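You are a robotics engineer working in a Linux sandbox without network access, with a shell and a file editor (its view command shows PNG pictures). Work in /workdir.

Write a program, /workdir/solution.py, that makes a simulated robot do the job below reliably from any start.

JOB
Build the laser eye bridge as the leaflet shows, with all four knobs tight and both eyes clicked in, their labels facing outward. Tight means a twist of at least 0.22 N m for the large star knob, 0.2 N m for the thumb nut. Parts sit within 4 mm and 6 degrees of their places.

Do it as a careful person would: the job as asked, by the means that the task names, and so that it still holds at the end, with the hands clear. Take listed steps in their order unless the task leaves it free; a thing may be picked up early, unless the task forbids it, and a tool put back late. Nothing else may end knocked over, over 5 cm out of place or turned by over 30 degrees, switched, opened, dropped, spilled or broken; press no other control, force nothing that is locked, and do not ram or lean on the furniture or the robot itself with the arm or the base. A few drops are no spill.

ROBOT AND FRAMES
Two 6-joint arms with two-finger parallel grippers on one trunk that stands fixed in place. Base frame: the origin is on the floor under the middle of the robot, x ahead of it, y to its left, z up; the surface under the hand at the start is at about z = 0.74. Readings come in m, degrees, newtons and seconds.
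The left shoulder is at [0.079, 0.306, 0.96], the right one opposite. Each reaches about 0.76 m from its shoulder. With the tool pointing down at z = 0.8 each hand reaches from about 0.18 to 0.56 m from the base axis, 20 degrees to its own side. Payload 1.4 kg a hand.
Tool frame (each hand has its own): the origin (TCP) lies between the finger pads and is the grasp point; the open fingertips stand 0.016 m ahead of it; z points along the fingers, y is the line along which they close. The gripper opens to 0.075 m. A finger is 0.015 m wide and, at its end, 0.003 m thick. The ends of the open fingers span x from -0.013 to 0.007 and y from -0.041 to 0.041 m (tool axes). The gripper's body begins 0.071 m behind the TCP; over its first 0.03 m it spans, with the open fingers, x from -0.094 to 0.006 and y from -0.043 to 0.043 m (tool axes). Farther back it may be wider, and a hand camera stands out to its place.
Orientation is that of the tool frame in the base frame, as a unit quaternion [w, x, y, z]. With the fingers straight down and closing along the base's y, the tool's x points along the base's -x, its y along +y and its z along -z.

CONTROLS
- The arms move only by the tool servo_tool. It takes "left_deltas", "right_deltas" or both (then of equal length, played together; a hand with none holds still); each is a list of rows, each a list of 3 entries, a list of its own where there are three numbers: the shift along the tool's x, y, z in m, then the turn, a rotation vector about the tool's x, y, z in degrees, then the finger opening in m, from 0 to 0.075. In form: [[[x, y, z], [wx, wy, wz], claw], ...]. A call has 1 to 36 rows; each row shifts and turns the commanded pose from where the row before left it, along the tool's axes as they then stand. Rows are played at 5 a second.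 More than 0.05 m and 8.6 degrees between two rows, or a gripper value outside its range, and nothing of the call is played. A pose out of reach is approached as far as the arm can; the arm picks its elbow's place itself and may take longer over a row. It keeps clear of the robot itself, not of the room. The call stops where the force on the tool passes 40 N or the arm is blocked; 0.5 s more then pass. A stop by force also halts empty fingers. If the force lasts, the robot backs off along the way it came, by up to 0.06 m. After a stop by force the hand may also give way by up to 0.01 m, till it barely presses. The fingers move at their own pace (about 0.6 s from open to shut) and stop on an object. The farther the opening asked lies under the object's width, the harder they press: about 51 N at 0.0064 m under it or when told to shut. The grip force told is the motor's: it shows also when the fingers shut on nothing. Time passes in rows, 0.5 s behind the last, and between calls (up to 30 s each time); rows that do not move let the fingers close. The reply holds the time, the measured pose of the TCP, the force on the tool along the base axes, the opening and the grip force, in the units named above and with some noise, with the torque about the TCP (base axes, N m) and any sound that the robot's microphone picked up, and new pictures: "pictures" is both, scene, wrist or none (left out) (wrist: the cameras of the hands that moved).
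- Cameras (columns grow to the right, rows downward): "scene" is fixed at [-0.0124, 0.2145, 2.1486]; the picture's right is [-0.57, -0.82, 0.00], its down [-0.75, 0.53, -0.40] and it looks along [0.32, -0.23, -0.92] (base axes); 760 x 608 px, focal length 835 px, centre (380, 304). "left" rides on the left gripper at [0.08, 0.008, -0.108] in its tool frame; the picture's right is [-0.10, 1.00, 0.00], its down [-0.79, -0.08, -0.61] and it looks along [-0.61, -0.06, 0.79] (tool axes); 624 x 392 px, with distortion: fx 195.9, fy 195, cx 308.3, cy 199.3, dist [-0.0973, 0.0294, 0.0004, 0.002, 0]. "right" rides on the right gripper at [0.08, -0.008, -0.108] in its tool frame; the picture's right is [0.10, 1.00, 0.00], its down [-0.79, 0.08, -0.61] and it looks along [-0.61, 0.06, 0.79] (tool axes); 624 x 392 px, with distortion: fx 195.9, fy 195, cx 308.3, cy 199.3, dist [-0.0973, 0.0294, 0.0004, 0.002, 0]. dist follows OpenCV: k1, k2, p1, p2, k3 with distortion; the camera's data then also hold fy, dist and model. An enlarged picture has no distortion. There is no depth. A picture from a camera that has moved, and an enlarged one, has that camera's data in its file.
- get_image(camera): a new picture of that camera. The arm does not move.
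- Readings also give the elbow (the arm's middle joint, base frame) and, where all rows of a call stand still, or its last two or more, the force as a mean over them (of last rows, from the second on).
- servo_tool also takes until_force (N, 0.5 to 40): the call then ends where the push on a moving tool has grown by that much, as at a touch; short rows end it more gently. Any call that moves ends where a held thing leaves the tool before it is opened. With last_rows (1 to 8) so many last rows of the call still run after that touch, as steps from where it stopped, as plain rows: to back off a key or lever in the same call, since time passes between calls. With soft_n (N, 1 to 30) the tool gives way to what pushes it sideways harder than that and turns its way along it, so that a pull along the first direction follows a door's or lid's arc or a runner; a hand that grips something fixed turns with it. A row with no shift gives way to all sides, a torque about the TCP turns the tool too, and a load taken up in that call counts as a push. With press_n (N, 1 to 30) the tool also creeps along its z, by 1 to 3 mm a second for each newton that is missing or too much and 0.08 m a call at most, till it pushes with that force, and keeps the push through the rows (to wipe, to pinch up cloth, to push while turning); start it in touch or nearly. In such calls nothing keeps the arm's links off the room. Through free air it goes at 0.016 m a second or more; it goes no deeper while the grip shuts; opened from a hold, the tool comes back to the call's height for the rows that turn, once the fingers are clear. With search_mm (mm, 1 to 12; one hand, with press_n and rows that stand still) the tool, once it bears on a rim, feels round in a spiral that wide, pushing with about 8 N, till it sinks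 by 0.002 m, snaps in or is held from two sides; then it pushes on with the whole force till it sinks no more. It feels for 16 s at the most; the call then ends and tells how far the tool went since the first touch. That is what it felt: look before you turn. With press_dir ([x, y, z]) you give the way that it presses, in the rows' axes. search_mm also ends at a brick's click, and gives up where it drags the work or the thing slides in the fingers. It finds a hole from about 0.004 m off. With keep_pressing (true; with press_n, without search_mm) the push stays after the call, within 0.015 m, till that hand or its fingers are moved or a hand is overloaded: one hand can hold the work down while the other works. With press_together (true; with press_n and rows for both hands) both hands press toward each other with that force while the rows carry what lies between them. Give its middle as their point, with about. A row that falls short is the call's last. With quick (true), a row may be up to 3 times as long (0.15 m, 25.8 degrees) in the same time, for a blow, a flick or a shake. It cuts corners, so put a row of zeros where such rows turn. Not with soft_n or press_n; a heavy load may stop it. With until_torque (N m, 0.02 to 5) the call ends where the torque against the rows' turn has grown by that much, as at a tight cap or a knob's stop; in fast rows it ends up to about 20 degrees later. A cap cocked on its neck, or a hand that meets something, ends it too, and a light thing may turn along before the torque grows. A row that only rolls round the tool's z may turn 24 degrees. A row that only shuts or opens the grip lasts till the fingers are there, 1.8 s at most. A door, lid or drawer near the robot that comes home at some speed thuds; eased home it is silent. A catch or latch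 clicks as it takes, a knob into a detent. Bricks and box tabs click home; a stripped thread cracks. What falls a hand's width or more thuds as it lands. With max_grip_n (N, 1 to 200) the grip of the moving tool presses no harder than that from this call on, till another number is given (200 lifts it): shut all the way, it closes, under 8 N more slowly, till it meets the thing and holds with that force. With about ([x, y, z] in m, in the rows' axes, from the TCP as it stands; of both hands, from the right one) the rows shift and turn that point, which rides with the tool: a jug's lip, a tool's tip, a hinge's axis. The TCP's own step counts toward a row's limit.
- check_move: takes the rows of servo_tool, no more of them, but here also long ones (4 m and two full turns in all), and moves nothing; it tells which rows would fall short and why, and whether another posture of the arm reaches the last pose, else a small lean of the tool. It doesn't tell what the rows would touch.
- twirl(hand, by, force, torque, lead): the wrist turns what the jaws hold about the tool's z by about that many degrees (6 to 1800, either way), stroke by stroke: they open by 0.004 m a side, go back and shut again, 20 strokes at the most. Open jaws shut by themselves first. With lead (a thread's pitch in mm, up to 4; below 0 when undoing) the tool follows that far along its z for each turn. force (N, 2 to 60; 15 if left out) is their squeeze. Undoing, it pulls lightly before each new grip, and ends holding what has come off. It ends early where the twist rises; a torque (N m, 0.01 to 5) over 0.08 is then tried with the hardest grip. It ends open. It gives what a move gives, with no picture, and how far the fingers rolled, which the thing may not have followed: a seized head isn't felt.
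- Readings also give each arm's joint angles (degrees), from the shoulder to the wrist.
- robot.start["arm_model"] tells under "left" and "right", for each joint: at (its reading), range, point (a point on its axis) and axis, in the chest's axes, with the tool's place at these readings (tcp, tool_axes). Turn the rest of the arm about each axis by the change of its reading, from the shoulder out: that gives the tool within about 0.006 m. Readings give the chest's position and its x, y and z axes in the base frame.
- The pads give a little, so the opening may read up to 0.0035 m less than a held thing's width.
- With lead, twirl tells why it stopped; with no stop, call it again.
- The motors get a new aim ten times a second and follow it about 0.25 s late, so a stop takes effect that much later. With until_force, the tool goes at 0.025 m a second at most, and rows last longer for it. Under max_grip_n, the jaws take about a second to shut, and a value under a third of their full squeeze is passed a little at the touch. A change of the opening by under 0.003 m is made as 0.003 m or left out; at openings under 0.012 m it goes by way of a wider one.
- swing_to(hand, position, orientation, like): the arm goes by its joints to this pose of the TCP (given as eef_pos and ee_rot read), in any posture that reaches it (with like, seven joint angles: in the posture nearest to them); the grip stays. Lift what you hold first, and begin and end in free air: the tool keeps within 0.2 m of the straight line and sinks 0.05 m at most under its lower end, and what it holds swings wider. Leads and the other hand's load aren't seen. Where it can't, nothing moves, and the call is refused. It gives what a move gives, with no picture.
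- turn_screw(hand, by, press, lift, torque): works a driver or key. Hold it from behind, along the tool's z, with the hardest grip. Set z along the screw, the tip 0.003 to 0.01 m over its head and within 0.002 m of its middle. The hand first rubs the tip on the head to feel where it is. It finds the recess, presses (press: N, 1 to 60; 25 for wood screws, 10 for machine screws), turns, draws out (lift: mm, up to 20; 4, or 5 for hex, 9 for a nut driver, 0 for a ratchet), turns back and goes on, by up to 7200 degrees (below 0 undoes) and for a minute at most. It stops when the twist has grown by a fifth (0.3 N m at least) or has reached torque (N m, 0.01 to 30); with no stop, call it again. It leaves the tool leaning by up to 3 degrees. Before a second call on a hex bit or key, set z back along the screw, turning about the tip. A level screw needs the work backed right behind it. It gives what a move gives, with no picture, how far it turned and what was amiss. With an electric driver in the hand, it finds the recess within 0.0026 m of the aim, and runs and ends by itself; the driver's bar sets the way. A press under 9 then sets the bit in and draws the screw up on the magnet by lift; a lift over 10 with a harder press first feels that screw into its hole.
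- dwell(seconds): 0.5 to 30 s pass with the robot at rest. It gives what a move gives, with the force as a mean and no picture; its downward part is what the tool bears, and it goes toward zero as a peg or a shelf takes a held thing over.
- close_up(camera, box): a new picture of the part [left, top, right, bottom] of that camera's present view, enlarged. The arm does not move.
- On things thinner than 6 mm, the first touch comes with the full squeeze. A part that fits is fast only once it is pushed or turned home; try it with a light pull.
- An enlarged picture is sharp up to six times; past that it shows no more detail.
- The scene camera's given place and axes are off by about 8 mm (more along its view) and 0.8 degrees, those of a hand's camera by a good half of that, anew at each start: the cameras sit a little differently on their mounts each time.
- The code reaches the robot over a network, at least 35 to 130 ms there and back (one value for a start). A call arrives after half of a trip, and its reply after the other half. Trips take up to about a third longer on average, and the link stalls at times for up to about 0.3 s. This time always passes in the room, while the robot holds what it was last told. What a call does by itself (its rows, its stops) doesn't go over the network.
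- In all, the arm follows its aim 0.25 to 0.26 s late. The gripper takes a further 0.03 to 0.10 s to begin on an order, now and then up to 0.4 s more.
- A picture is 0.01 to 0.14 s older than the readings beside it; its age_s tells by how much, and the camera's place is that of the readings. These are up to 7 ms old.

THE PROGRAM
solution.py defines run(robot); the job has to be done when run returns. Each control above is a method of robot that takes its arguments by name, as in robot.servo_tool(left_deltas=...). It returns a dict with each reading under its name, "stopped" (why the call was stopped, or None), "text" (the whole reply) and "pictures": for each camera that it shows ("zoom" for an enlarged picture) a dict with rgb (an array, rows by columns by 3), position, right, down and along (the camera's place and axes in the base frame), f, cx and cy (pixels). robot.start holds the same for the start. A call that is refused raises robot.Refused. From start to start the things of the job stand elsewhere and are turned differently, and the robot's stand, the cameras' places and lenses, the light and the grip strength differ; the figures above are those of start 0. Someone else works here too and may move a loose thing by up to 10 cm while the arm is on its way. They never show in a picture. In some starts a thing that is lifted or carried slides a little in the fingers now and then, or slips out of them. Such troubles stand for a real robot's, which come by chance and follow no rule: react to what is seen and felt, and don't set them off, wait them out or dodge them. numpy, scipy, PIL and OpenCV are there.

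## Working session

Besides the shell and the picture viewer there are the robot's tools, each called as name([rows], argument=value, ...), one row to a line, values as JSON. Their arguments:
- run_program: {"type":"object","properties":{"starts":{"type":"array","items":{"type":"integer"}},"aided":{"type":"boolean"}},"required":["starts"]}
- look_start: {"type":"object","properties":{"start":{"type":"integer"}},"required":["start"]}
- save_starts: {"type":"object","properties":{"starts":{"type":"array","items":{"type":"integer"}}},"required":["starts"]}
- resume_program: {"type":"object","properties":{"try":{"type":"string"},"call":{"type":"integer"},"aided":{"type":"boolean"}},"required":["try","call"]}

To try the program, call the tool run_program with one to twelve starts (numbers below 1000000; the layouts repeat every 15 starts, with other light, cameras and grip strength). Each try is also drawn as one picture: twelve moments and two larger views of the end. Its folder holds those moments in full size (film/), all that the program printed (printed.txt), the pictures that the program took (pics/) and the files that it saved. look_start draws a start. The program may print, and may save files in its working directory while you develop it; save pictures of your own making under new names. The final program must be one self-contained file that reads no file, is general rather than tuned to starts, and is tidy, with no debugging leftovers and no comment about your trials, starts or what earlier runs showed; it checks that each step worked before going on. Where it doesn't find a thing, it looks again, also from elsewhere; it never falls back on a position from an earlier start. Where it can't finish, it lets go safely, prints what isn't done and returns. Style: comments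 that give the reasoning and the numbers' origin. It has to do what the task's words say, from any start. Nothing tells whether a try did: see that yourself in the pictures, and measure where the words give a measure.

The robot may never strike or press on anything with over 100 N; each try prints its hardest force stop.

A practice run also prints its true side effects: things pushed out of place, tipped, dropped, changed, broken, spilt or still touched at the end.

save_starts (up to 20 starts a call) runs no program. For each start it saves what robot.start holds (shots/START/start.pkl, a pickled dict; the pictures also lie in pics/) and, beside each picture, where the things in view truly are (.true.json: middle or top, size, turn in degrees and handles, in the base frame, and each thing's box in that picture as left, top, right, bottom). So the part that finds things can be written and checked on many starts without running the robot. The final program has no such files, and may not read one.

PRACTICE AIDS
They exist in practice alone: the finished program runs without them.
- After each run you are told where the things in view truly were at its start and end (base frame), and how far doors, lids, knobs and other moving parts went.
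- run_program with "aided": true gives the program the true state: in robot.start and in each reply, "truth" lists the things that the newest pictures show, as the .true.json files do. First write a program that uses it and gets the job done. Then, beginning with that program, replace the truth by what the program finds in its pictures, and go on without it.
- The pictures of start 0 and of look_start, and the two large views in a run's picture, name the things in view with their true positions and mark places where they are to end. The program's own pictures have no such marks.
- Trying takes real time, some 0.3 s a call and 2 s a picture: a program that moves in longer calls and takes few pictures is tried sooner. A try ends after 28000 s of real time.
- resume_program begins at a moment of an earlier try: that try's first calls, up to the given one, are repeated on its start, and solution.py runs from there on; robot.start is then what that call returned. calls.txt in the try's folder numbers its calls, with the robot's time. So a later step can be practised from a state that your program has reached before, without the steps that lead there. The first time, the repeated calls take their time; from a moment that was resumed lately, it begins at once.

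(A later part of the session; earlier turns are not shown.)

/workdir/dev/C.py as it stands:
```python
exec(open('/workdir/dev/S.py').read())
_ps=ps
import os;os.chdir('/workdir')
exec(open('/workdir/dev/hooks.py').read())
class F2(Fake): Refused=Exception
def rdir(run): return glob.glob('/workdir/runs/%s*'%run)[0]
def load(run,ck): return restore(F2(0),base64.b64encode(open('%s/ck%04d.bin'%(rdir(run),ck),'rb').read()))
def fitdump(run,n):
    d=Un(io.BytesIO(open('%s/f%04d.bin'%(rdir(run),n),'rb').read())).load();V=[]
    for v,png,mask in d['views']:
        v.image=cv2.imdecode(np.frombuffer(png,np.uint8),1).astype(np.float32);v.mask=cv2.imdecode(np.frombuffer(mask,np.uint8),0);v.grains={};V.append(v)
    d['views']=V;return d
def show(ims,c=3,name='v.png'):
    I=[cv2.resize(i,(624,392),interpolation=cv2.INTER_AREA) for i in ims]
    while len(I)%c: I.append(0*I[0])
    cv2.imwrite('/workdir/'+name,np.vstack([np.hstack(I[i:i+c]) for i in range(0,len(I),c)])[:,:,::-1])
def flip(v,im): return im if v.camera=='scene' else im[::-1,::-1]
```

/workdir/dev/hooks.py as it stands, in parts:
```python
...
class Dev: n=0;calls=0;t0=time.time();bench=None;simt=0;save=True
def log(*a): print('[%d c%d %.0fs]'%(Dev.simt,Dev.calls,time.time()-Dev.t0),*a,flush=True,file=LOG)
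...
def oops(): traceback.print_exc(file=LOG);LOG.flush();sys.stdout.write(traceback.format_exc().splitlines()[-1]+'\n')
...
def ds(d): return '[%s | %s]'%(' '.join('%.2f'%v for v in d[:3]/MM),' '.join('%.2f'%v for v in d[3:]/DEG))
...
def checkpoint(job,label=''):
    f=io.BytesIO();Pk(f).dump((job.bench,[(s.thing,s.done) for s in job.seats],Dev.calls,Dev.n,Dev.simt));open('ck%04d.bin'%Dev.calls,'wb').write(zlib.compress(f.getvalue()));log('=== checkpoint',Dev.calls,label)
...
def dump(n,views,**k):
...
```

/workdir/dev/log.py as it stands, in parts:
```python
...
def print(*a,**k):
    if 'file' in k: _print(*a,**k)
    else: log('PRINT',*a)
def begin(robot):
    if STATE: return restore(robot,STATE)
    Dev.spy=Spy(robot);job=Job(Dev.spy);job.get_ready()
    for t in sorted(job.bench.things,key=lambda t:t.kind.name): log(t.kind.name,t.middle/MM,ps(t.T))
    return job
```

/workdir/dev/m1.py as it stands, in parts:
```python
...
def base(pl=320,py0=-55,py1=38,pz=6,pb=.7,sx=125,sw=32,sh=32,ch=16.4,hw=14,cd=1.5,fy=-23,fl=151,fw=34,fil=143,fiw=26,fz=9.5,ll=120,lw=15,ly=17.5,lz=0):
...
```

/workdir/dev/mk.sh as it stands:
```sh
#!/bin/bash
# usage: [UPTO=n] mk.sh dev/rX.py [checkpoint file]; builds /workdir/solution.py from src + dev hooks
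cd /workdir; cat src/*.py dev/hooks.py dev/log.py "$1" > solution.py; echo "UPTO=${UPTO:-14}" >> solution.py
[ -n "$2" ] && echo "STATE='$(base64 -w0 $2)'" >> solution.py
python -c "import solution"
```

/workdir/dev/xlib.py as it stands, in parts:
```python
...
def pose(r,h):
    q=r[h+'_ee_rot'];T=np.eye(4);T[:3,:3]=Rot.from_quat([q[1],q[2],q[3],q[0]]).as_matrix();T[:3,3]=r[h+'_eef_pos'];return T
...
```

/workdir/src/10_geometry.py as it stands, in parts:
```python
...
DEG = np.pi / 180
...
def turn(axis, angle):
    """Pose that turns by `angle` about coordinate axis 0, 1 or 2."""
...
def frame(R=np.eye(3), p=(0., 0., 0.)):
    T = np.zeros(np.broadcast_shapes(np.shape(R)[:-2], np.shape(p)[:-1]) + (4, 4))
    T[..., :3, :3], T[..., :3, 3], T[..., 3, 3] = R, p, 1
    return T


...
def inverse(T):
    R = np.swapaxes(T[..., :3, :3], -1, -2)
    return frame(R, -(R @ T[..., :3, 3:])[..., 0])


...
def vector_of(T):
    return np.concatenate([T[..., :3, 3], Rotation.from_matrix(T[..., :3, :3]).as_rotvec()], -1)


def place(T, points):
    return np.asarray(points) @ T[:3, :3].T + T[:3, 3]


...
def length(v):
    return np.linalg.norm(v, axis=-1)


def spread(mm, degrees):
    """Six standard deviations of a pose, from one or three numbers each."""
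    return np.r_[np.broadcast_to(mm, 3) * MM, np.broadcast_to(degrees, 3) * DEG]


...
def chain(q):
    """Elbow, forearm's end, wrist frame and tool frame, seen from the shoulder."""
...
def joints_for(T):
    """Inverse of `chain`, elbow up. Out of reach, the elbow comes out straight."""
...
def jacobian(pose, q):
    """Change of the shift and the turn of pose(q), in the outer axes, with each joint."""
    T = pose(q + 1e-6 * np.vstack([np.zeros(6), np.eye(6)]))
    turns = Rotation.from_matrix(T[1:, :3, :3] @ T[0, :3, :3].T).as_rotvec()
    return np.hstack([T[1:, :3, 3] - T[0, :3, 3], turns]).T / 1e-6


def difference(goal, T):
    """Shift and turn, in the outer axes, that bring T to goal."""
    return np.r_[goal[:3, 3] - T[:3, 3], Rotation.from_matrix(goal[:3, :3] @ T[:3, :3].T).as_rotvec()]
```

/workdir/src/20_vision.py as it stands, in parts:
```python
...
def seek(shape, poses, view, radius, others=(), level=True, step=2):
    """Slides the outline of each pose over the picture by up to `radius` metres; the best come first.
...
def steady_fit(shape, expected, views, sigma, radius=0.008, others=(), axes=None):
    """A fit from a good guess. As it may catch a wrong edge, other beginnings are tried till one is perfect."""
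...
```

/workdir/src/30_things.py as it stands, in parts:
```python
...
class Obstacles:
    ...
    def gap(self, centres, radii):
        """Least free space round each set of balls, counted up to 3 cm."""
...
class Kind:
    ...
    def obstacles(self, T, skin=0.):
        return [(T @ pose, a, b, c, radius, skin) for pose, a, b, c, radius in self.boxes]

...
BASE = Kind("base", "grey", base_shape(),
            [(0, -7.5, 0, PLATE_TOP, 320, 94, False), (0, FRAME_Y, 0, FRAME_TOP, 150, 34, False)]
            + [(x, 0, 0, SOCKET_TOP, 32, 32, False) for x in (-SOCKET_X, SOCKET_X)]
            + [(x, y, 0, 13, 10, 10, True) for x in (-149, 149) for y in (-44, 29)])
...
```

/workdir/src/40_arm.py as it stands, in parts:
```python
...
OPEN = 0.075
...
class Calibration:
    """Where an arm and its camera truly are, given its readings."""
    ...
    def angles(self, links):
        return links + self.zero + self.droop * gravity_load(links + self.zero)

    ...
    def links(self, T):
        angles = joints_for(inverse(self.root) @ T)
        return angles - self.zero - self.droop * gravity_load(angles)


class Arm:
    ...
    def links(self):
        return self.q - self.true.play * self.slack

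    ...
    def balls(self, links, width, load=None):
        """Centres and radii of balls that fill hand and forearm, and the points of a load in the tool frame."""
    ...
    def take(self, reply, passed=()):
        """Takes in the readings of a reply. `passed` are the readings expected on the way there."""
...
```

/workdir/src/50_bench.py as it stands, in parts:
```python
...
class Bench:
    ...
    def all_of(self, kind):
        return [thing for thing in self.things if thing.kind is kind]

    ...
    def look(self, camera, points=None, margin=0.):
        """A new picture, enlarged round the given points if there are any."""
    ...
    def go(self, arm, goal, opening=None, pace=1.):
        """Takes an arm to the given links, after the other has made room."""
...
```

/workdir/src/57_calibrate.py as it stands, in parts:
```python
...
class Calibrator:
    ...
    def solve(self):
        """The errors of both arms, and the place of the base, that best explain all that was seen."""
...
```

```bash
cd /workdir
cat > dev/r13.py <<'E'
def run(robot):
    job=begin(robot);Dev.v=1;b=job.bench;base=b.all_of(BASE)[0];out=[]
    checkpoint(job,'ready')
    try:
      for arm in b.arms:
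        az=np.arctan2(*(base.T[:2,3]-arm.shoulder[:2])[::-1])
        for da,q2,q3,c in [(0,20,90,160),(0,30,70,165),(0,38,55,165),(0,44,45,165),(0,48,38,165),(0,54,31,165),(0,57,26,165),(-18,57,28,165),(-18,50,40,165),(-18,50,40,150),(-18,40,60,165),(15,55,30,160),(15,45,45,160)]:
            l=np.array([az/DEG+da*arm.side*-1,q2,q3,c-q2-q3,0,0])*DEG
            if b.obstacles(arm=arm).gap(*arm.balls(l[None],OPEN))[0]<0.012: log('skip');continue
            b.go(arm,l);R=b.robot.dwell(seconds=0.5);arm.take(R)
            v=b.look(arm,place(base.T,BASE.balls[::20]),0.03)
            f=max([steady_fit(BASE.shape,T,[v],spread(30,5)) for T in [base.T]+seek(BASE.shape,[base.T],v,0.04,level=False,step=3)[:3]],key=lambda f:f.quality)
            true=base.T@inverse(f.T)@v.T;d=difference(true,v.T);Rz=turn(2,-arm.links[0])[:3,:3]
            log('P',arm.name,(arm.links/DEG).round(),'q %.2f'%f.quality,ds(np.r_[Rz@d[:3],Rz@d[3:]]),R['chest position'],R[arm.name+'_joint angles'][2])
            out.append((arm.name,arm.links,true,v.T,f.quality,f.covariance))
      pickle.dump(out,open('P.pkl','wb'))
    except Exception: oops()
E
dev/mk.sh dev/r13.py
```

```text
(no output)
```

run_program(starts=[2,7])

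```text
start 2: the program ran to its end; ended at 162 s after 107 calls; force stops 0; side effects: none; picture: runs/030_start2/film.png
truly, at the start (base frame, m): cross bar middle [0.675, -0.198, 0.754], turned 86.0 degrees; bridge post middle [0.63, 0.32, 0.823], turned -90.0 degrees; height spacer middle [0.357, 0.082, 0.749], turned -174.0 degrees; sensor hanger middle [0.536, -0.247, 0.769], turned -32.0 degrees; bridge post middle [0.63, 0.26, 0.823], turned -90.0 degrees; height spacer middle [0.604, 0.416, 0.749], turned 30.0 degrees; sensor hanger middle [0.564, -0.13, 0.769], turned 123.0 degrees; reflector strip middle [0.389, -0.473, 0.748], turned 136.0 degrees; large star knob middle [0.486, 0.276, 0.753], turned -149.0 degrees; thumb nut middle [0.432, 0.082, 0.753], turned 0.0 degrees; laser eye middle [0.237, -0.171, 0.748], turned 25.0 degrees; large star knob middle [0.535, 0.358, 0.753], turned -169.0 degrees; thumb nut middle [0.562, 0.231, 0.753], turned 74.0 degrees; laser eye middle [0.356, -0.147, 0.748], turned 157.0 degrees
truly, at the end (base frame, m): cross bar middle [0.675, -0.198, 0.754], turned 86.0 degrees; bridge post middle [0.63, 0.32, 0.823], turned -90.0 degrees; height spacer middle [0.357, 0.082, 0.749], turned -174.0 degrees; sensor hanger middle [0.536, -0.247, 0.769], turned -32.0 degrees; bridge post middle [0.63, 0.26, 0.823], turned -90.0 degrees; height spacer middle [0.604, 0.416, 0.749], turned 30.0 degrees; sensor hanger middle [0.564, -0.13, 0.769], turned 123.0 degrees; reflector strip middle [0.389, -0.473, 0.748], turned 136.0 degrees; large star knob middle [0.486, 0.276, 0.753], turned -149.0 degrees; thumb nut middle [0.432, 0.082, 0.753], turned 0.0 degrees; laser eye middle [0.237, -0.171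, 0.748], turned 25.0 degrees; large star knob middle [0.535, 0.358, 0.753], turned -169.0 degrees; thumb nut middle [0.562, 0.231, 0.753], turned 74.0 degrees; laser eye middle [0.356, -0.147, 0.748], turned 157.0 degrees

start 7: the program ran to its end; ended at 145 s after 104 calls; force stops 0; side effects: none; picture: runs/030_start7/film.png
truly, at the start (base frame, m): cross bar middle [0.626, -0.08, 0.754], turned 75.0 degrees; bridge post middle [0.63, 0.27, 0.823], turned -90.0 degrees; height spacer middle [0.552, 0.299, 0.749], turned -128.0 degrees; sensor hanger middle [0.442, -0.122, 0.769], turned -86.0 degrees; bridge post middle [0.63, 0.21, 0.823], turned -90.0 degrees; height spacer middle [0.343, 0.282, 0.749], turned -56.0 degrees; sensor hanger middle [0.602, -0.322, 0.769], turned -30.0 degrees; reflector strip middle [0.338, -0.34, 0.748], turned 55.0 degrees; large star knob middle [0.419, 0.047, 0.753], turned 86.0 degrees; thumb nut middle [0.627, 0.343, 0.753], turned -20.0 degrees; laser eye middle [0.371, -0.228, 0.748], turned 122.0 degrees; large star knob middle [0.421, 0.218, 0.753], turned 2.0 degrees; thumb nut middle [0.476, 0.34, 0.753], turned 88.0 degrees; laser eye middle [0.534, -0.424, 0.748], turned 47.0 degrees
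truly, at the end (base frame, m): cross bar middle [0.626, -0.08, 0.754], turned 75.0 degrees; bridge post middle [0.63, 0.27, 0.823], turned -90.0 degrees; height spacer middle [0.552, 0.299, 0.749], turned -128.0 degrees; sensor hanger middle [0.442, -0.122, 0.769], turned -86.0 degrees; bridge post middle [0.63, 0.21, 0.823], turned -90.0 degrees; height spacer middle [0.343, 0.282, 0.749], turned -56.0 degrees; sensor hanger middle [0.602, -0.322, 0.769], turned -30.0 degrees; reflector strip middle [0.338, -0.34, 0.748], turned 55.0 degrees; large star knob middle [0.419, 0.047, 0.753], turned 86.0 degrees; thumb nut middle [0.627, 0.343, 0.753], turned -20.0 degrees; laser eye middle [0.371, -0.228, 0.748], turned 122.0 degrees; large star knob middle [0.421, 0.218, 0.753], turned 2.0 degrees; thumb nut middle [0.476, 0.34, 0.753], turned 88.0 degrees; laser eye middle [0.534, -0.424, 0.748], turned 47.0 degrees
```

```bash
cd /workdir; for r in runs/030_start2 runs/030_start7; do grep -E " P |skip|Error" $r/log.txt | sed -E 's/^\[[0-9]+ (c[0-9]+) [0-9]+s\] +//; s/ +/ /g' | cut -c1-130; done
```

```text
P left [-34. 20. 90. 50. -0. -0.] q 0.98 [-0.58 -0.54 -0.28 | 0.13 -0.08 0.08] [-0.0, -0.0, 0.96] 0.0
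P left [-34. 30. 70. 65. 0. 0.] q 0.99 [-0.57 -0.97 0.48 | 0.19 -0.02 0.10] [-0.0, -0.0, 0.96] 0.0
P left [-34. 38. 54. 73. -0. 0.] q 0.97 [-0.48 -1.18 0.73 | 0.23 0.02 0.18] [-0.0, -0.0, 0.96] 0.0
P left [-34. 44. 45. 76. 0. -0.] q 0.97 [-0.40 -1.08 0.88 | 0.23 0.03 0.13] [-0.0, -0.0, 0.96] 0.0
P left [-34. 48. 37. 79. -0. 0.] q 0.94 [-0.30 -1.02 0.76 | 0.21 -0.03 0.09] [-0.0, -0.0, 0.96] 0.0
P left [-34. 53. 32. 80. 0. -0.] q 0.96 [-0.26 -1.20 0.81 | 0.20 0.02 0.10] [-0.0, -0.0, 0.96] 0.0
P left [-34. 59. 21. 84. -0. -0.] q 0.95 [0.19 -1.17 1.04 | 0.22 0.01 0.05] [-0.0, -0.0, 0.96] 0.0
P left [-16. 57. 29. 79. 0. 0.] q 0.93 [-0.78 0.52 0.71 | 0.11 -0.12 0.18] [-0.0, -0.0, 0.96] 0.0
P left [-16. 50. 42. 74. 0. 0.] q 0.93 [-0.90 -0.35 0.71 | 0.13 -0.19 0.07] [-0.0, -0.0, 0.96] 0.0
P left [-16. 50. 41. 60. -0. -0.] q 0.96 [-0.86 -0.73 0.61 | 0.09 -0.24 -0.03] [-0.0, -0.0, 0.96] 0.0
P left [-16. 40. 61. 64. 0. -0.] q 0.95 [-0.78 -0.06 0.22 | 0.06 -0.14 0.07] [-0.0, -0.0, 0.96] 0.0
P left [-49. 54. 31. 75. 0. 0.] q 0.98 [-0.56 -0.80 -0.41 | 0.20 -0.15 -0.05] [-0.0, -0.0, 0.96] 0.0
P left [-49. 45. 45. 70. 0. 0.] q 0.98 [-0.56 -0.36 -0.12 | 0.11 -0.12 0.04] [-0.0, -0.0, 0.96] 0.0
skip
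skip
skip
skip
skip
skip
skip
skip
skip
skip
skip
skip
skip
P left [-39. 20. 90. 50. -0. -0.] q 0.96 [-0.58 0.40 -0.76 | -0.03 -0.03 0.01] [-0.0, 0.0002, 0.9602] 0.0
P left [-39. 30. 70. 65. 0. -0.] q 0.96 [-0.44 0.11 -0.50 | 0.07 -0.04 0.00] [-0.0, 0.0002, 0.9602] 0.0
P left [-39. 38. 55. 72. 0. 0.] q 0.98 [-0.44 0.56 -0.71 | 0.03 -0.05 0.02] [-0.0, 0.0002, 0.9602] 0.0
P left [-39. 44. 45. 76. 0. -0.] q 0.97 [-0.37 0.47 -0.23 | 0.02 0.02 0.13] [-0.0, 0.0002, 0.9602] 0.0
P left [-39. 47. 39. 79. 0. 0.] q 0.96 [-0.16 1.07 -0.11 | 0.02 0.05 0.11] [-0.0, 0.0002, 0.9602] 0.0
P left [-39. 54. 30. 80. -0. -0.] q 0.95 [-0.70 0.82 -0.17 | 0.02 0.07 0.22] [-0.0, 0.0002, 0.9602] 0.0
P left [-39. 56. 28. 81. 0. 0.] q 0.97 [-0.83 -0.05 0.07 | 0.06 0.02 0.06] [-0.0, 0.0002, 0.9602] 0.0
P left [-21. 58. 26. 81. -0. -0.] q 0.96 [-3.52 0.90 -2.05 | -0.02 0.15 0.29] [-0.0, 0.0002, 0.9602] 0.0
P left [-21. 50. 40. 75. 0. 0.] q 0.97 [-1.16 -0.16 -0.61 | 0.09 -0.07 0.04] [-0.0, 0.0002, 0.9602] 0.0
P left [-21. 50. 39. 60. -0. -0.] q 0.98 [-1.31 -0.32 -0.35 | 0.14 -0.20 0.02] [-0.0, 0.0002, 0.9602] 0.0
P left [-21. 40. 60. 65. 0. 0.] q 0.96 [-1.09 -0.84 -0.71 | 0.08 -0.13 -0.13] [-0.0, 0.0002, 0.9602] 0.0
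P left [-54. 55. 29. 76. -0. -0.] q 0.96 [-0.02 -0.37 -0.52 | 0.06 0.10 0.12] [-0.0, 0.0002, 0.9602] 0.0
P left [-54. 45. 45. 70. -0. 0.] q 0.97 [-0.90 -0.46 -1.29 | 0.02 -0.07 -0.13] [-0.0, 0.0002, 0.9602] 0.0
skip
skip
skip
skip
skip
skip
skip
skip
skip
skip
skip
skip
skip
```

```bash
cd /workdir; ls runs/030_start2/*.bin; python - <<'E'
s=open('/workdir/dev/r13.py').read()
s=s.replace("for arm in b.arms:","for arm in b.arms[1:]:\n        c=arm.true;log('zero',c.zero/DEG,'droop',c.droop/DEG,'root',ds(vector_of(frame(p=-arm.shoulder)@c.root)),'mount',ds(vector_of(inverse(arm.camera)@c.mount)))")
s=s.replace("(15,55,30,160),(15,45,45,160)]","(15,55,30,160),(15,45,45,160),(-17,63,30,160),(-17,54,45,155),(-17,50,53,151)]").replace("<0.012","<0.005")
open('/workdir/dev/r13.py','w').write(s)
E
dev/mk.sh dev/r13.py $(ls runs/030_start2/*.bin|head -1)
```

```text
runs/030_start2/ck0068.bin
```

resume_program(try="030_start2", call=68)

```text
start 2: the program ran to its end; ended at 173 s after 48 calls; force stops 0; side effects: none; picture: runs/031_start2/film.png
truly, at the start (base frame, m): cross bar middle [0.675, -0.198, 0.754], turned 86.0 degrees; bridge post middle [0.63, 0.32, 0.823], turned -90.0 degrees; height spacer middle [0.357, 0.082, 0.749], turned -174.0 degrees; sensor hanger middle [0.536, -0.247, 0.769], turned -32.0 degrees; bridge post middle [0.63, 0.26, 0.823], turned -90.0 degrees; height spacer middle [0.604, 0.416, 0.749], turned 30.0 degrees; sensor hanger middle [0.564, -0.13, 0.769], turned 123.0 degrees; reflector strip middle [0.389, -0.473, 0.748], turned 136.0 degrees; large star knob middle [0.486, 0.276, 0.753], turned -149.0 degrees; thumb nut middle [0.432, 0.082, 0.753], turned 0.0 degrees; laser eye middle [0.237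, -0.171, 0.748], turned 25.0 degrees; large star knob middle [0.535, 0.358, 0.753], turned -169.0 degrees; thumb nut middle [0.562, 0.231, 0.753], turned 74.0 degrees; laser eye middle [0.356, -0.147, 0.748], turned 157.0 degrees
truly, at the end (base frame, m): cross bar middle [0.675, -0.198, 0.754], turned 86.0 degrees; bridge post middle [0.63, 0.32, 0.823], turned -90.0 degrees; height spacer middle [0.357, 0.082, 0.749], turned -174.0 degrees; sensor hanger middle [0.536, -0.247, 0.769], turned -32.0 degrees; bridge post middle [0.63, 0.26, 0.823], turned -90.0 degrees; height spacer middle [0.604, 0.416, 0.749], turned 30.0 degrees; sensor hanger middle [0.564, -0.13, 0.769], turned 123.0 degrees; reflector strip middle [0.389, -0.473, 0.748], turned 136.0 degrees; large star knob middle [0.486, 0.276, 0.753], turned -149.0 degrees; thumb nut middle [0.432, 0.082, 0.753], turned 0.0 degrees; laser eye middle [0.237, -0.171, 0.748], turned 25.0 degrees; large star knob middle [0.535, 0.358, 0.753], turned -169.0 degrees; thumb nut middle [0.562, 0.231, 0.753], turned 74.0 degrees; laser eye middle [0.356, -0.147, 0.748], turned 157.0 degrees; leaflet middle [0.839, 0.109, 0.873], turned -86.0 degrees
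```

```bash
cd /workdir; grep -E " P |skip|Error|zero" runs/031_start2/log.txt | sed -E 's/^\[[0-9]+ (c[0-9]+) [0-9]+s\] +//; s/ +/ /g; s/\[-?0.0, -?0.0, 0.96\] 0.0//' | cut -c1-200
```

```text
zero [ 0.4 0.92 -0.46 4.86 0.47 1.29] droop [ 0. 0.14 -0.03 0.48 -0.02 -0. ] root [13.44 1.25 -6.57 | -0.82 -1.10 0.00] mount [-5.00 -0.54 -6.35 | -0.41 -0.12 -0.16]
P right [35. 20. 90. 50. -0. 0.] q 0.97 [-1.05 -0.24 -0.26 | -0.08 -0.11 0.03] 
P right [35. 30. 70. 65. -0. -0.] q 0.99 [-0.12 0.80 1.12 | -0.20 0.04 0.09] 
P right [35. 38. 55. 72. -0. -0.] q 0.99 [0.17 1.31 1.16 | -0.15 0.07 -0.01] 
P right [35. 44. 44. 76. 0. 0.] q 0.99 [-0.40 1.17 1.05 | -0.16 0.20 -0.10] 
P right [35. 48. 38. 79. 0. 0.] q 0.98 [-2.50 4.39 0.43 | -0.05 0.40 0.12] 
P right [34. 54. 31. 80. 0. -0.] q 0.98 [-5.48 5.85 -0.34 | 0.36 0.64 0.03] 
P right [34. 57. 26. 82. 0. -0.] q 0.98 [-6.96 9.05 -0.84 | 0.40 0.71 0.45] 
P right [17. 60. 24. 82. 0. 0.] q 0.96 [-12.21 8.41 -3.36 | 0.52 0.94 0.47] 
P right [17. 50. 43. 74. -0. 0.] q 0.97 [-5.92 4.71 -1.36 | 0.24 0.39 0.29] 
P right [17. 49. 41. 59. 0. 0.] q 0.94 [-6.69 4.09 -1.56 | 0.19 0.36 0.18] 
P right [17. 39. 62. 64. -0. -0.] q 0.96 [-1.46 0.99 0.32 | 0.04 -0.01 0.12] 
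P right [49. 54. 30. 75. 0. 0.] q 0.95 [-2.08 4.57 -0.11 | 0.18 0.22 0.14] 
P right [50. 45. 47. 69. 0. 0.] q 0.91 [0.24 0.24 0.22 | -0.05 0.06 0.28] 
P right [17. 63. 28. 67. 0. -0.] q 0.91 [-12.11 9.04 -4.09 | 0.51 0.86 0.55] 
P right [18. 54. 46. 56. -0. 0.] q 0.93 [-5.92 6.19 -2.09 | 0.28 0.38 0.48] 
P right [17. 50. 53. 49. 0. 0.] q 0.93 [-3.61 2.20 -1.53 | 0.12 0.15 0.15] 
```

```bash
cd /workdir; cat > dev/t22.py <<'E'
exec(open('/workdir/dev/C.py').read())
sets=[]
for run,ck,side,src in (('030_start2',68,1,'031_start2'),('030_start2',68,0,'030_start2'),('030_start7',None,0,'030_start7')):
    ck=int(sorted(glob.glob(rdir(run)+'/ck*.bin'))[0][-8:-4])
    arm=load(run,ck).bench.arms[side]
    import ast
    try: P=[p for p in pickle.load(open(rdir(src)+'/P.pkl','rb')) if p[0]==arm.name]
    except Exception as e: print(e);continue
    c=arm.true;print(arm.name,'zero',c.zero/DEG,'root',ds(vector_of(frame(p=-arm.shoulder)@c.root)))
    sets.append((arm,P))
def model(arm,x,yaw,l,form,lim,damp):
    c=Calibration(arm.shoulder,arm.camera,x);q=c.angles(l)-np.array([yaw,0,0,0,0,0])
    E=frame(p=-arm.shoulder)@c.root@turn(2,yaw);T=chain(q)[3];e=difference(E@T,T)
    J=jacobian(lambda q:chain(q)[3],q)
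    d=J.T@np.linalg.solve(J@J.T+damp**2*np.eye(6),e)
    if 'ik' in form: d=joints_for(E@T)-q
    n=np.abs(d).max() if 'inf' in form else length(d)
    d=d*min(1,lim/n) if 'clip' not in form else d.clip(-lim,lim)
    if 'tanh' in form: d=d/length(d)*lim*np.tanh(n/lim)
    return frame(p=arm.shoulder)@chain(q+d)[3]@c.mount
for form in ('inf','two','inf ik','two tanh','none'):
    def res(y,show=False):
        R=[];lim=y[0]*DEG if form!='none' else 9;damp=y[1]/100
        for k,(arm,P) in enumerate(sets):
            z=y[2+31*k:2+31*(k+1)];R+=[z[:30]*3,z[30:]]
            for p in P:
                d=difference(p[2],model(arm,arm.true.x+z[:30],z[30]*DEG,p[1],form,lim,damp));R.append(d/spread(0.5,0.1))
                if show and k==0: print((p[1]/DEG).round(),ds(d))
        return np.concatenate(R)
    r=least_squares(res,np.r_[7,0.3,np.zeros(31*len(sets))],max_nfev=12);print(form,'cost %.1f'%r.cost,r.x[:2],r.x[32])
    if form=='inf': res(r.x,True)
E
time python dev/t22.py
```

```text
right zero [ 0.4   0.92 -0.46  4.86  0.47  1.29] root [13.44 1.25 -6.57 | -0.82 -1.10 0.00]
left zero [ 0.06  0.32  0.17 -0.97  0.75 -1.03] root [-5.83 6.12 0.06 | 0.07 -0.77 0.00]
left zero [0.35 0.28 0.59 1.65 2.21 3.9 ] root [0.60 1.83 -2.35 | 0.24 -0.97 0.00]
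inf cost 188.1 [7.9  1.39] -0.9204940335858529
[35. 20. 90. 50. -0.  0.] [0.24 -0.53 -1.14 | 0.14 -0.10 0.03]
[35. 30. 70. 65. -0. -0.] [0.03 0.20 0.26 | 0.00 -0.03 0.08]
[35. 38. 55. 72. -0. -0.] [0.11 0.56 0.64 | 0.03 0.01 -0.03]
[35. 44. 44. 76.  0.  0.] [0.37 0.22 0.96 | -0.05 0.10 -0.12]
[35. 48. 38. 79.  0.  0.] [-0.01 1.07 0.57 | -0.18 0.04 -0.07]
[34. 54. 31. 80.  0. -0.] [1.12 -0.13 0.25 | -0.10 0.14 -0.36]
[34. 57. 26. 82.  0. -0.] [-0.01 1.44 0.02 | -0.15 0.08 -0.03]
[17. 60. 24. 82.  0.  0.] [-2.05 0.11 -0.57 | -0.06 0.02 -0.13]
[17. 50. 43. 74. -0.  0.] [-1.85 -0.00 -0.58 | 0.04 -0.03 0.04]
[17. 49. 41. 59.  0.  0.] [-0.89 -1.30 0.81 | -0.15 -0.15 -0.07]
[17. 39. 62. 64. -0. -0.] [-0.85 -1.06 -0.02 | 0.09 -0.09 0.10]
[49. 54. 30. 75.  0.  0.] [1.71 1.76 0.26 | 0.08 0.07 -0.07]
[50. 45. 47. 69.  0.  0.] [1.32 0.83 0.18 | 0.19 0.13 0.28]
[17. 63. 28. 67.  0. -0.] [-0.81 -0.11 -0.76 | -0.09 -0.04 -0.00]
[18. 54. 46. 56. -0.  0.] [-0.55 0.96 -0.44 | 0.01 -0.05 0.25]
[17. 50. 53. 49.  0.  0.] [0.31 -1.26 -0.31 | -0.03 -0.09 0.07]
two cost 189.6 [9.39 1.45] -0.9399062634922744
inf ik cost 379.0 [   7.63 3258.74] -0.7310007035982334
two tanh cost 224.3 [13.1   0.93] -1.1834531566589976
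none cost 509.3 [-12.92   1.24] 3.223969202580593
real	1m34.984s
user	1m38.901s
sys	0m0.118s
```

```bash
cd /workdir; python - <<'E'
s=open('/workdir/dev/t22.py').read()
a=s.index('def model')
s=s[:a]+'''
def jac(q):
    T=chain(q[...,None,:]+1e-5*np.vstack([np.zeros(6),np.eye(6)]))[3]
    return T[...,0,:,:],np.swapaxes(difference(T[...,1:,:,:],T[...,:1,:,:]),-1,-2)/1e-5
def model(arm,x,yaw,l,form,lim,damp):
    c=Calibration(arm.shoulder,arm.camera,x);q0=c.angles(l)-np.array([yaw,0,0,0,0,0])
    E=frame(p=-arm.shoulder)@c.root@turn(2,yaw);q=q0
    for it in range(6 if 'imp' in form else 1):
        T,J=jac(q);e=difference(E@T,T)
        W=np.r_[1,1,1,[0.3 if 'w3' in form else 1]*3];J=J*W[:,None];e=e*W
        Jt=np.swapaxes(J,1,2);d=(Jt@np.linalg.solve(J@Jt+damp**2*np.eye(6),e[...,None]))[...,0]
        if 'ik' in form: d=q-joints_for(inverse(E)@T)
        n=np.abs(d).max(1) if 'inf' in form else length(d)
        d=d*np.minimum(1,lim/n)[:,None];q=q0+d if it==0 else 0.3*q+0.7*(q0+d)
    return frame(p=arm.shoulder)@chain(q)[3]@c.mount
for form in ('inf','inf w3','inf imp','two imp','inf ik imp'):
    def res(y,show=False):
        R=[];lim=y[0]*DEG;damp=y[1]/100
        for k,(arm,P) in enumerate(sets):
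            z=y[2+31*k:2+31*(k+1)];R+=[z[:30]*3,z[30:]];L=np.array([p[1] for p in P])
            d=difference(np.array([p[2] for p in P]),model(arm,arm.true.x+z[:30],z[30]*DEG,L,form,lim,damp));R.append((d/spread(0.5,0.1)).ravel())
            if show: print('   ',np.abs(d).max(0)/spread(1,1))
        return np.concatenate(R)
    r=least_squares(res,np.r_[7,1.,np.zeros(31*len(sets))],max_nfev=15);print(form,'cost %.1f'%r.cost,r.x[:2],r.x[32::31]);res(r.x,True)
'''
open('/workdir/dev/t22.py','w').write(s)
E
time python dev/t22.py | tail -20
```

```text
right zero [ 0.4   0.92 -0.46  4.86  0.47  1.29] root [13.44 1.25 -6.57 | -0.82 -1.10 0.00]
left zero [ 0.06  0.32  0.17 -0.97  0.75 -1.03] root [-5.83 6.12 0.06 | 0.07 -0.77 0.00]
left zero [0.35 0.28 0.59 1.65 2.21 3.9 ] root [0.60 1.83 -2.35 | 0.24 -0.97 0.00]Traceback (most recent call last):
  File "/workdir/dev/t22.py", line 34, in <module>
    r=least_squares(res,np.r_[7,1.,np.zeros(31*len(sets))],max_nfev=15);print(form,'cost %.1f'%r.cost,r.x[:2],r.x[32::31]);res(r.x,True)
    return func(*args, **kwargs)
    vector_fun = VectorFunction(
        fun_wrapped,
    ...<6 lines>...
        workers=workers
    )
    self._update_fun()
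    ~~~~~~~~~~~~~~~~^^
    self.f = self.fun_wrapped(xp_copy(self.x))
             ~~~~~~~~~~~~~~~~^^^^^^^^^^^^^^^^^
    return np.atleast_1d(self.fun(x))
                         ~~~~~~~~^^^
    return self.f(x, *self.args, **self.kwargs)
           ~~~~~~^^^^^^^^^^^^^^^^^^^^^^^^^^^^^^
  File "/workdir/dev/t22.py", line 31, in res
    d=difference(np.array([p[2] for p in P]),model(arm,arm.true.x+z[:30],z[30]*DEG,L,form,lim,damp));R.append((d/spread(0.5,0.1)).ravel())
                                             ~~~~~^^^^^^^^^^^^^^^^^^^^^^^^^^^^^^^^^^^^^^^^^^^^^^^^^
  File "/workdir/dev/t22.py", line 19, in model
    T,J=jac(q);e=difference(E@T,T)
        ~~~^^^
  File "/workdir/dev/t22.py", line 14, in jac
    return T[...,0,:,:],np.swapaxes(difference(T[...,1:,:,:],T[...,:1,:,:]),-1,-2)/1e-5
                                    ~~~~~~~~~~^^^^^^^^^^^^^^^^^^^^^^^^^^^^^
  File "/workdir/src/10_geometry.py", line 173, in difference
    return np.r_[goal[:3, 3] - T[:3, 3], Rotation.from_matrix(goal[:3, :3] @ T[:3, :3].T).as_rotvec()]
                               ~^^^^^^^
IndexError: index 3 is out of bounds for axis 1 with size 1

real	0m1.179s
user	0m0.885s
sys	0m0.115s
```

```bash
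cd /workdir; sed -n 1,112p src/10_geometry.py | grep -vE '^\s*$' | sed -n '1,200p' | cut -c1-140 | tail -n +12; sed -n '/^def joints_for/,/^def room/p;/^def jacobian/,$p' src/10_geometry.py
```

```text
"""
import itertools
from collections import namedtuple
import cv2
import numpy as np
from scipy.optimize import least_squares
from scipy.spatial import ConvexHull
from scipy.spatial.transform import Rotation
MM = 1e-3
DEG = np.pi / 180
TABLE = 0.74                    # the table's top, from the task
UP = np.array([0., 0., 1.])
class Mishap(Exception):
    """Something did not go as planned; the step can be tried again."""
class GiveUp(Exception):
    """The job cannot be finished."""
# ----------------------------------------------------------------------------------------------
# Poses: 4 x 4 matrices, or stacks of them
# ----------------------------------------------------------------------------------------------
def turn(axis, angle):
    """Pose that turns by `angle` about coordinate axis 0, 1 or 2."""
    i, j = (axis + 1) % 3, (axis + 2) % 3
    T = np.zeros(np.shape(angle) + (4, 4))
    T[..., axis, axis] = T[..., 3, 3] = 1
    T[..., i, i] = T[..., j, j] = np.cos(angle)
    T[..., j, i] = np.sin(angle)
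    T[..., i, j] = -T[..., j, i]
    return T
def frame(R=np.eye(3), p=(0., 0., 0.)):
    T = np.zeros(np.broadcast_shapes(np.shape(R)[:-2], np.shape(p)[:-1]) + (4, 4))
    T[..., :3, :3], T[..., :3, 3], T[..., 3, 3] = R, p, 1
    return T
def shift(x=0., y=0., z=0.):
    return frame(p=np.stack(np.broadcast_arrays(x, y, z), -1))
def inverse(T):
    R = np.swapaxes(T[..., :3, :3], -1, -2)
    return frame(R, -(R @ T[..., :3, 3:])[..., 0])
def pose_of(x):
    """Pose from a shift and a rotation vector."""
    return frame(Rotation.from_rotvec(x[..., 3:]).as_matrix(), x[..., :3])
def vector_of(T):
    return np.concatenate([T[..., :3, 3], Rotation.from_matrix(T[..., :3, :3]).as_rotvec()], -1)
def place(T, points):
    return np.asarray(points) @ T[:3, :3].T + T[:3, 3]
def about(point, T):
    """The motion T, carried out about `point` instead of the origin."""
    return frame(p=point) @ T @ frame(p=-np.asarray(point))
def unit(v):
    v = np.asarray(v, float)
    return v / (np.linalg.norm(v, axis=-1, keepdims=True) + 1e-12)
def length(v):
    return np.linalg.norm(v, axis=-1)
def spread(mm, degrees):
    """Six standard deviations of a pose, from one or three numbers each."""
    return np.r_[np.broadcast_to(mm, 3) * MM, np.broadcast_to(degrees, 3) * DEG]
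def pointing(azimuth, tilt):
    """Tool with level jaws, its fingers leaning from straight down toward `azimuth`."""
    return turn(2, azimuth) @ turn(1, np.pi - tilt)
# ----------------------------------------------------------------------------------------------
# The arm's chain. Lengths and joint ranges are those of robot.start["arm_model"].
# ----------------------------------------------------------------------------------------------
SHOULDER_OUT, UPPER_ARM, FOREARM, ELBOW_OUT, WRIST = 0.02, 0.264, 0.245, 0.06, 0.074
WRIST_TO_TCP = np.array([0.044, 0., 0.1663])
ELBOW_STRAIGHT = np.arctan2(ELBOW_OUT, FOREARM)
def joints_for(T):
    """Inverse of `chain`, elbow up. Out of reach, the elbow comes out straight."""
    R = T[..., :3, :3]
    w = T[..., :3, 3] - R @ WRIST_TO_TCP
    heading = np.arctan2(w[..., 1], w[..., 0])
    M = turn(2, -heading)[..., :3, :3] @ R
    pitch = np.arctan2(M[..., 0, 2], M[..., 2, 2]) % (2 * np.pi)
    r = np.hypot(w[..., 0], w[..., 1]) - SHOULDER_OUT - WRIST * np.sin(pitch)
    z = w[..., 2] - WRIST * np.cos(pitch)
    a, b = UPPER_ARM, np.hypot(FOREARM, ELBOW_OUT)
    bend = np.arccos(np.clip((r * r + z * z - a * a - b * b) / (2 * a * b), -1, 1))
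    lift = np.arctan2(r, z) - np.arctan2(b * np.sin(bend), a + b * np.cos(bend))
    elbow = bend + ELBOW_STRAIGHT
    return np.stack([heading, lift, elbow, pitch - lift - elbow, -np.arcsin(np.clip(M[..., 1, 2], -1, 1)),
                     np.arctan2(M[..., 1, 0], M[..., 1, 1])], -1)


def room(q):
def jacobian(pose, q):
    """Change of the shift and the turn of pose(q), in the outer axes, with each joint."""
    T = pose(q + 1e-6 * np.vstack([np.zeros(6), np.eye(6)]))
    turns = Rotation.from_matrix(T[1:, :3, :3] @ T[0, :3, :3].T).as_rotvec()
    return np.hstack([T[1:, :3, 3] - T[0, :3, 3], turns]).T / 1e-6


def difference(goal, T):
    """Shift and turn, in the outer axes, that bring T to goal."""
    return np.r_[goal[:3, 3] - T[:3, 3], Rotation.from_matrix(goal[:3, :3] @ T[:3, :3].T).as_rotvec()]
```

```bash
cd /workdir; python - <<'E'
s=open('/workdir/src/10_geometry.py').read()
a=s.index('def jacobian');
s=s[:a]+'''def jacobian(pose, q):
    """Change of the shift and the turn of pose(q), in the outer axes, with each joint."""
    T = pose(q[..., None, :] + 1e-6 * np.vstack([np.zeros(6), np.eye(6)]))
    return np.swapaxes(difference(T[..., 1:, :, :], T[..., :1, :, :]), -1, -2) / 1e-6


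def difference(goal, T):
    """Shift and turn, in the outer axes, that bring T to goal."""
    turns = goal[..., :3, :3] @ np.swapaxes(T[..., :3, :3], -1, -2)
    return np.concatenate([goal[..., :3, 3] - T[..., :3, 3], Rotation.from_matrix(turns).as_rotvec()], -1)


'''
open('/workdir/src/10_geometry.py','w').write(s)
E
time python dev/t22.py | tail -20
```

```text
right zero [ 0.4   0.92 -0.46  4.86  0.47  1.29] root [13.44 1.25 -6.57 | -0.82 -1.10 0.00]
left zero [ 0.06  0.32  0.17 -0.97  0.75 -1.03] root [-5.83 6.12 0.06 | 0.07 -0.77 0.00]
left zero [0.35 0.28 0.59 1.65 2.21 3.9 ] root [0.60 1.83 -2.35 | 0.24 -0.97 0.00]Traceback (most recent call last):
  File "/workdir/dev/t22.py", line 34, in <module>
    r=least_squares(res,np.r_[7,1.,np.zeros(31*len(sets))],max_nfev=15);print(form,'cost %.1f'%r.cost,r.x[:2],r.x[32::31]);res(r.x,True)
    return func(*args, **kwargs)
    vector_fun = VectorFunction(
        fun_wrapped,
    ...<6 lines>...
        workers=workers
    )
    self._update_fun()
    ~~~~~~~~~~~~~~~~^^
    self.f = self.fun_wrapped(xp_copy(self.x))
             ~~~~~~~~~~~~~~~~^^^^^^^^^^^^^^^^^
    return np.atleast_1d(self.fun(x))
                         ~~~~~~~~^^^
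    return self.f(x, *self.args, **self.kwargs)
           ~~~~~~^^^^^^^^^^^^^^^^^^^^^^^^^^^^^^
  File "/workdir/dev/t22.py", line 31, in res
    d=difference(np.array([p[2] for p in P]),model(arm,arm.true.x+z[:30],z[30]*DEG,L,form,lim,damp));R.append((d/spread(0.5,0.1)).ravel())
                                             ~~~~~^^^^^^^^^^^^^^^^^^^^^^^^^^^^^^^^^^^^^^^^^^^^^^^^^
  File "/workdir/dev/t22.py", line 19, in model
    T,J=jac(q);e=difference(E@T,T)
        ~~~^^^
  File "/workdir/dev/t22.py", line 14, in jac
    return T[...,0,:,:],np.swapaxes(difference(T[...,1:,:,:],T[...,:1,:,:]),-1,-2)/1e-5
                                    ~~~~~~~~~~^^^^^^^^^^^^^^^^^^^^^^^^^^^^^
  File "/workdir/src/10_geometry.py", line 173, in difference
    return np.concatenate([goal[..., :3, 3] - T[..., :3, 3], Rotation.from_matrix(turns).as_rotvec()], -1)
                                                             ~~~~~~~~~~~~~~~~~~~~^^^^^^^
  File "scipy/spatial/transform/_rotation.pyx", line 1128, in scipy.spatial.transform._rotation.Rotation.from_matrix
ValueError: Expected `matrix` to have shape (3, 3) or (N, 3, 3), got (16, 6, 3, 3)

real	0m1.325s
user	0m0.958s
sys	0m0.139s
```

```bash
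cd /workdir; python - <<'E'
s=open('/workdir/src/10_geometry.py').read()
s=s.replace('''    return np.concatenate([goal[..., :3, 3] - T[..., :3, 3], Rotation.from_matrix(turns).as_rotvec()], -1)
''','''    turns = Rotation.from_matrix(turns.reshape(-1, 3, 3)).as_rotvec().reshape(turns.shape[:-1])
    return np.concatenate([goal[..., :3, 3] - T[..., :3, 3], turns], -1)
''')
open('/workdir/src/10_geometry.py','w').write(s)
E
time python dev/t22.py 2>&1| tail -20 | cut -c1-150
```

```text
inf cost 184.4 [7.95 1.4 ] [-0.94  0.33  0.12]
    [2.06 1.82 1.02 0.2  0.15 0.36]
    [0.76 1.34 0.6  0.14 0.1  0.13]
    [1.68 1.44 1.5  0.11 0.2  0.24]
inf w3 cost 187.5 [7.95 1.05] [-0.89  0.39  0.09]
    [2.08 1.71 0.97 0.22 0.17 0.36]
    [0.63 1.38 0.56 0.12 0.12 0.13]
    [1.66 1.34 1.48 0.1  0.2  0.24]
inf imp cost 208.6 [6.79 0.98] [-0.72  0.23  0.12]
    [3.02 1.09 0.94 0.21 0.24 0.37]
    [0.77 1.37 0.62 0.15 0.1  0.13]
    [1.66 1.44 1.48 0.11 0.2  0.24]
two imp cost 212.9 [8.15 0.98] [-0.72  0.26  0.1 ]
    [3.04 1.11 0.94 0.21 0.24 0.37]
    [0.83 1.42 0.62 0.14 0.1  0.13]
    [1.66 1.44 1.48 0.11 0.2  0.24]
inf ik imp cost 212.9 [   8.57 -402.52] [-0.84  0.09 -0.  ]
    [2.78 1.27 0.88 0.19 0.19 0.35]
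    [1.68 1.46 1.16 0.19 0.28 0.14]
    [1.56 1.32 1.42 0.11 0.2  0.24]
real	0m33.656s
user	0m34.526s
sys	0m0.213s
```

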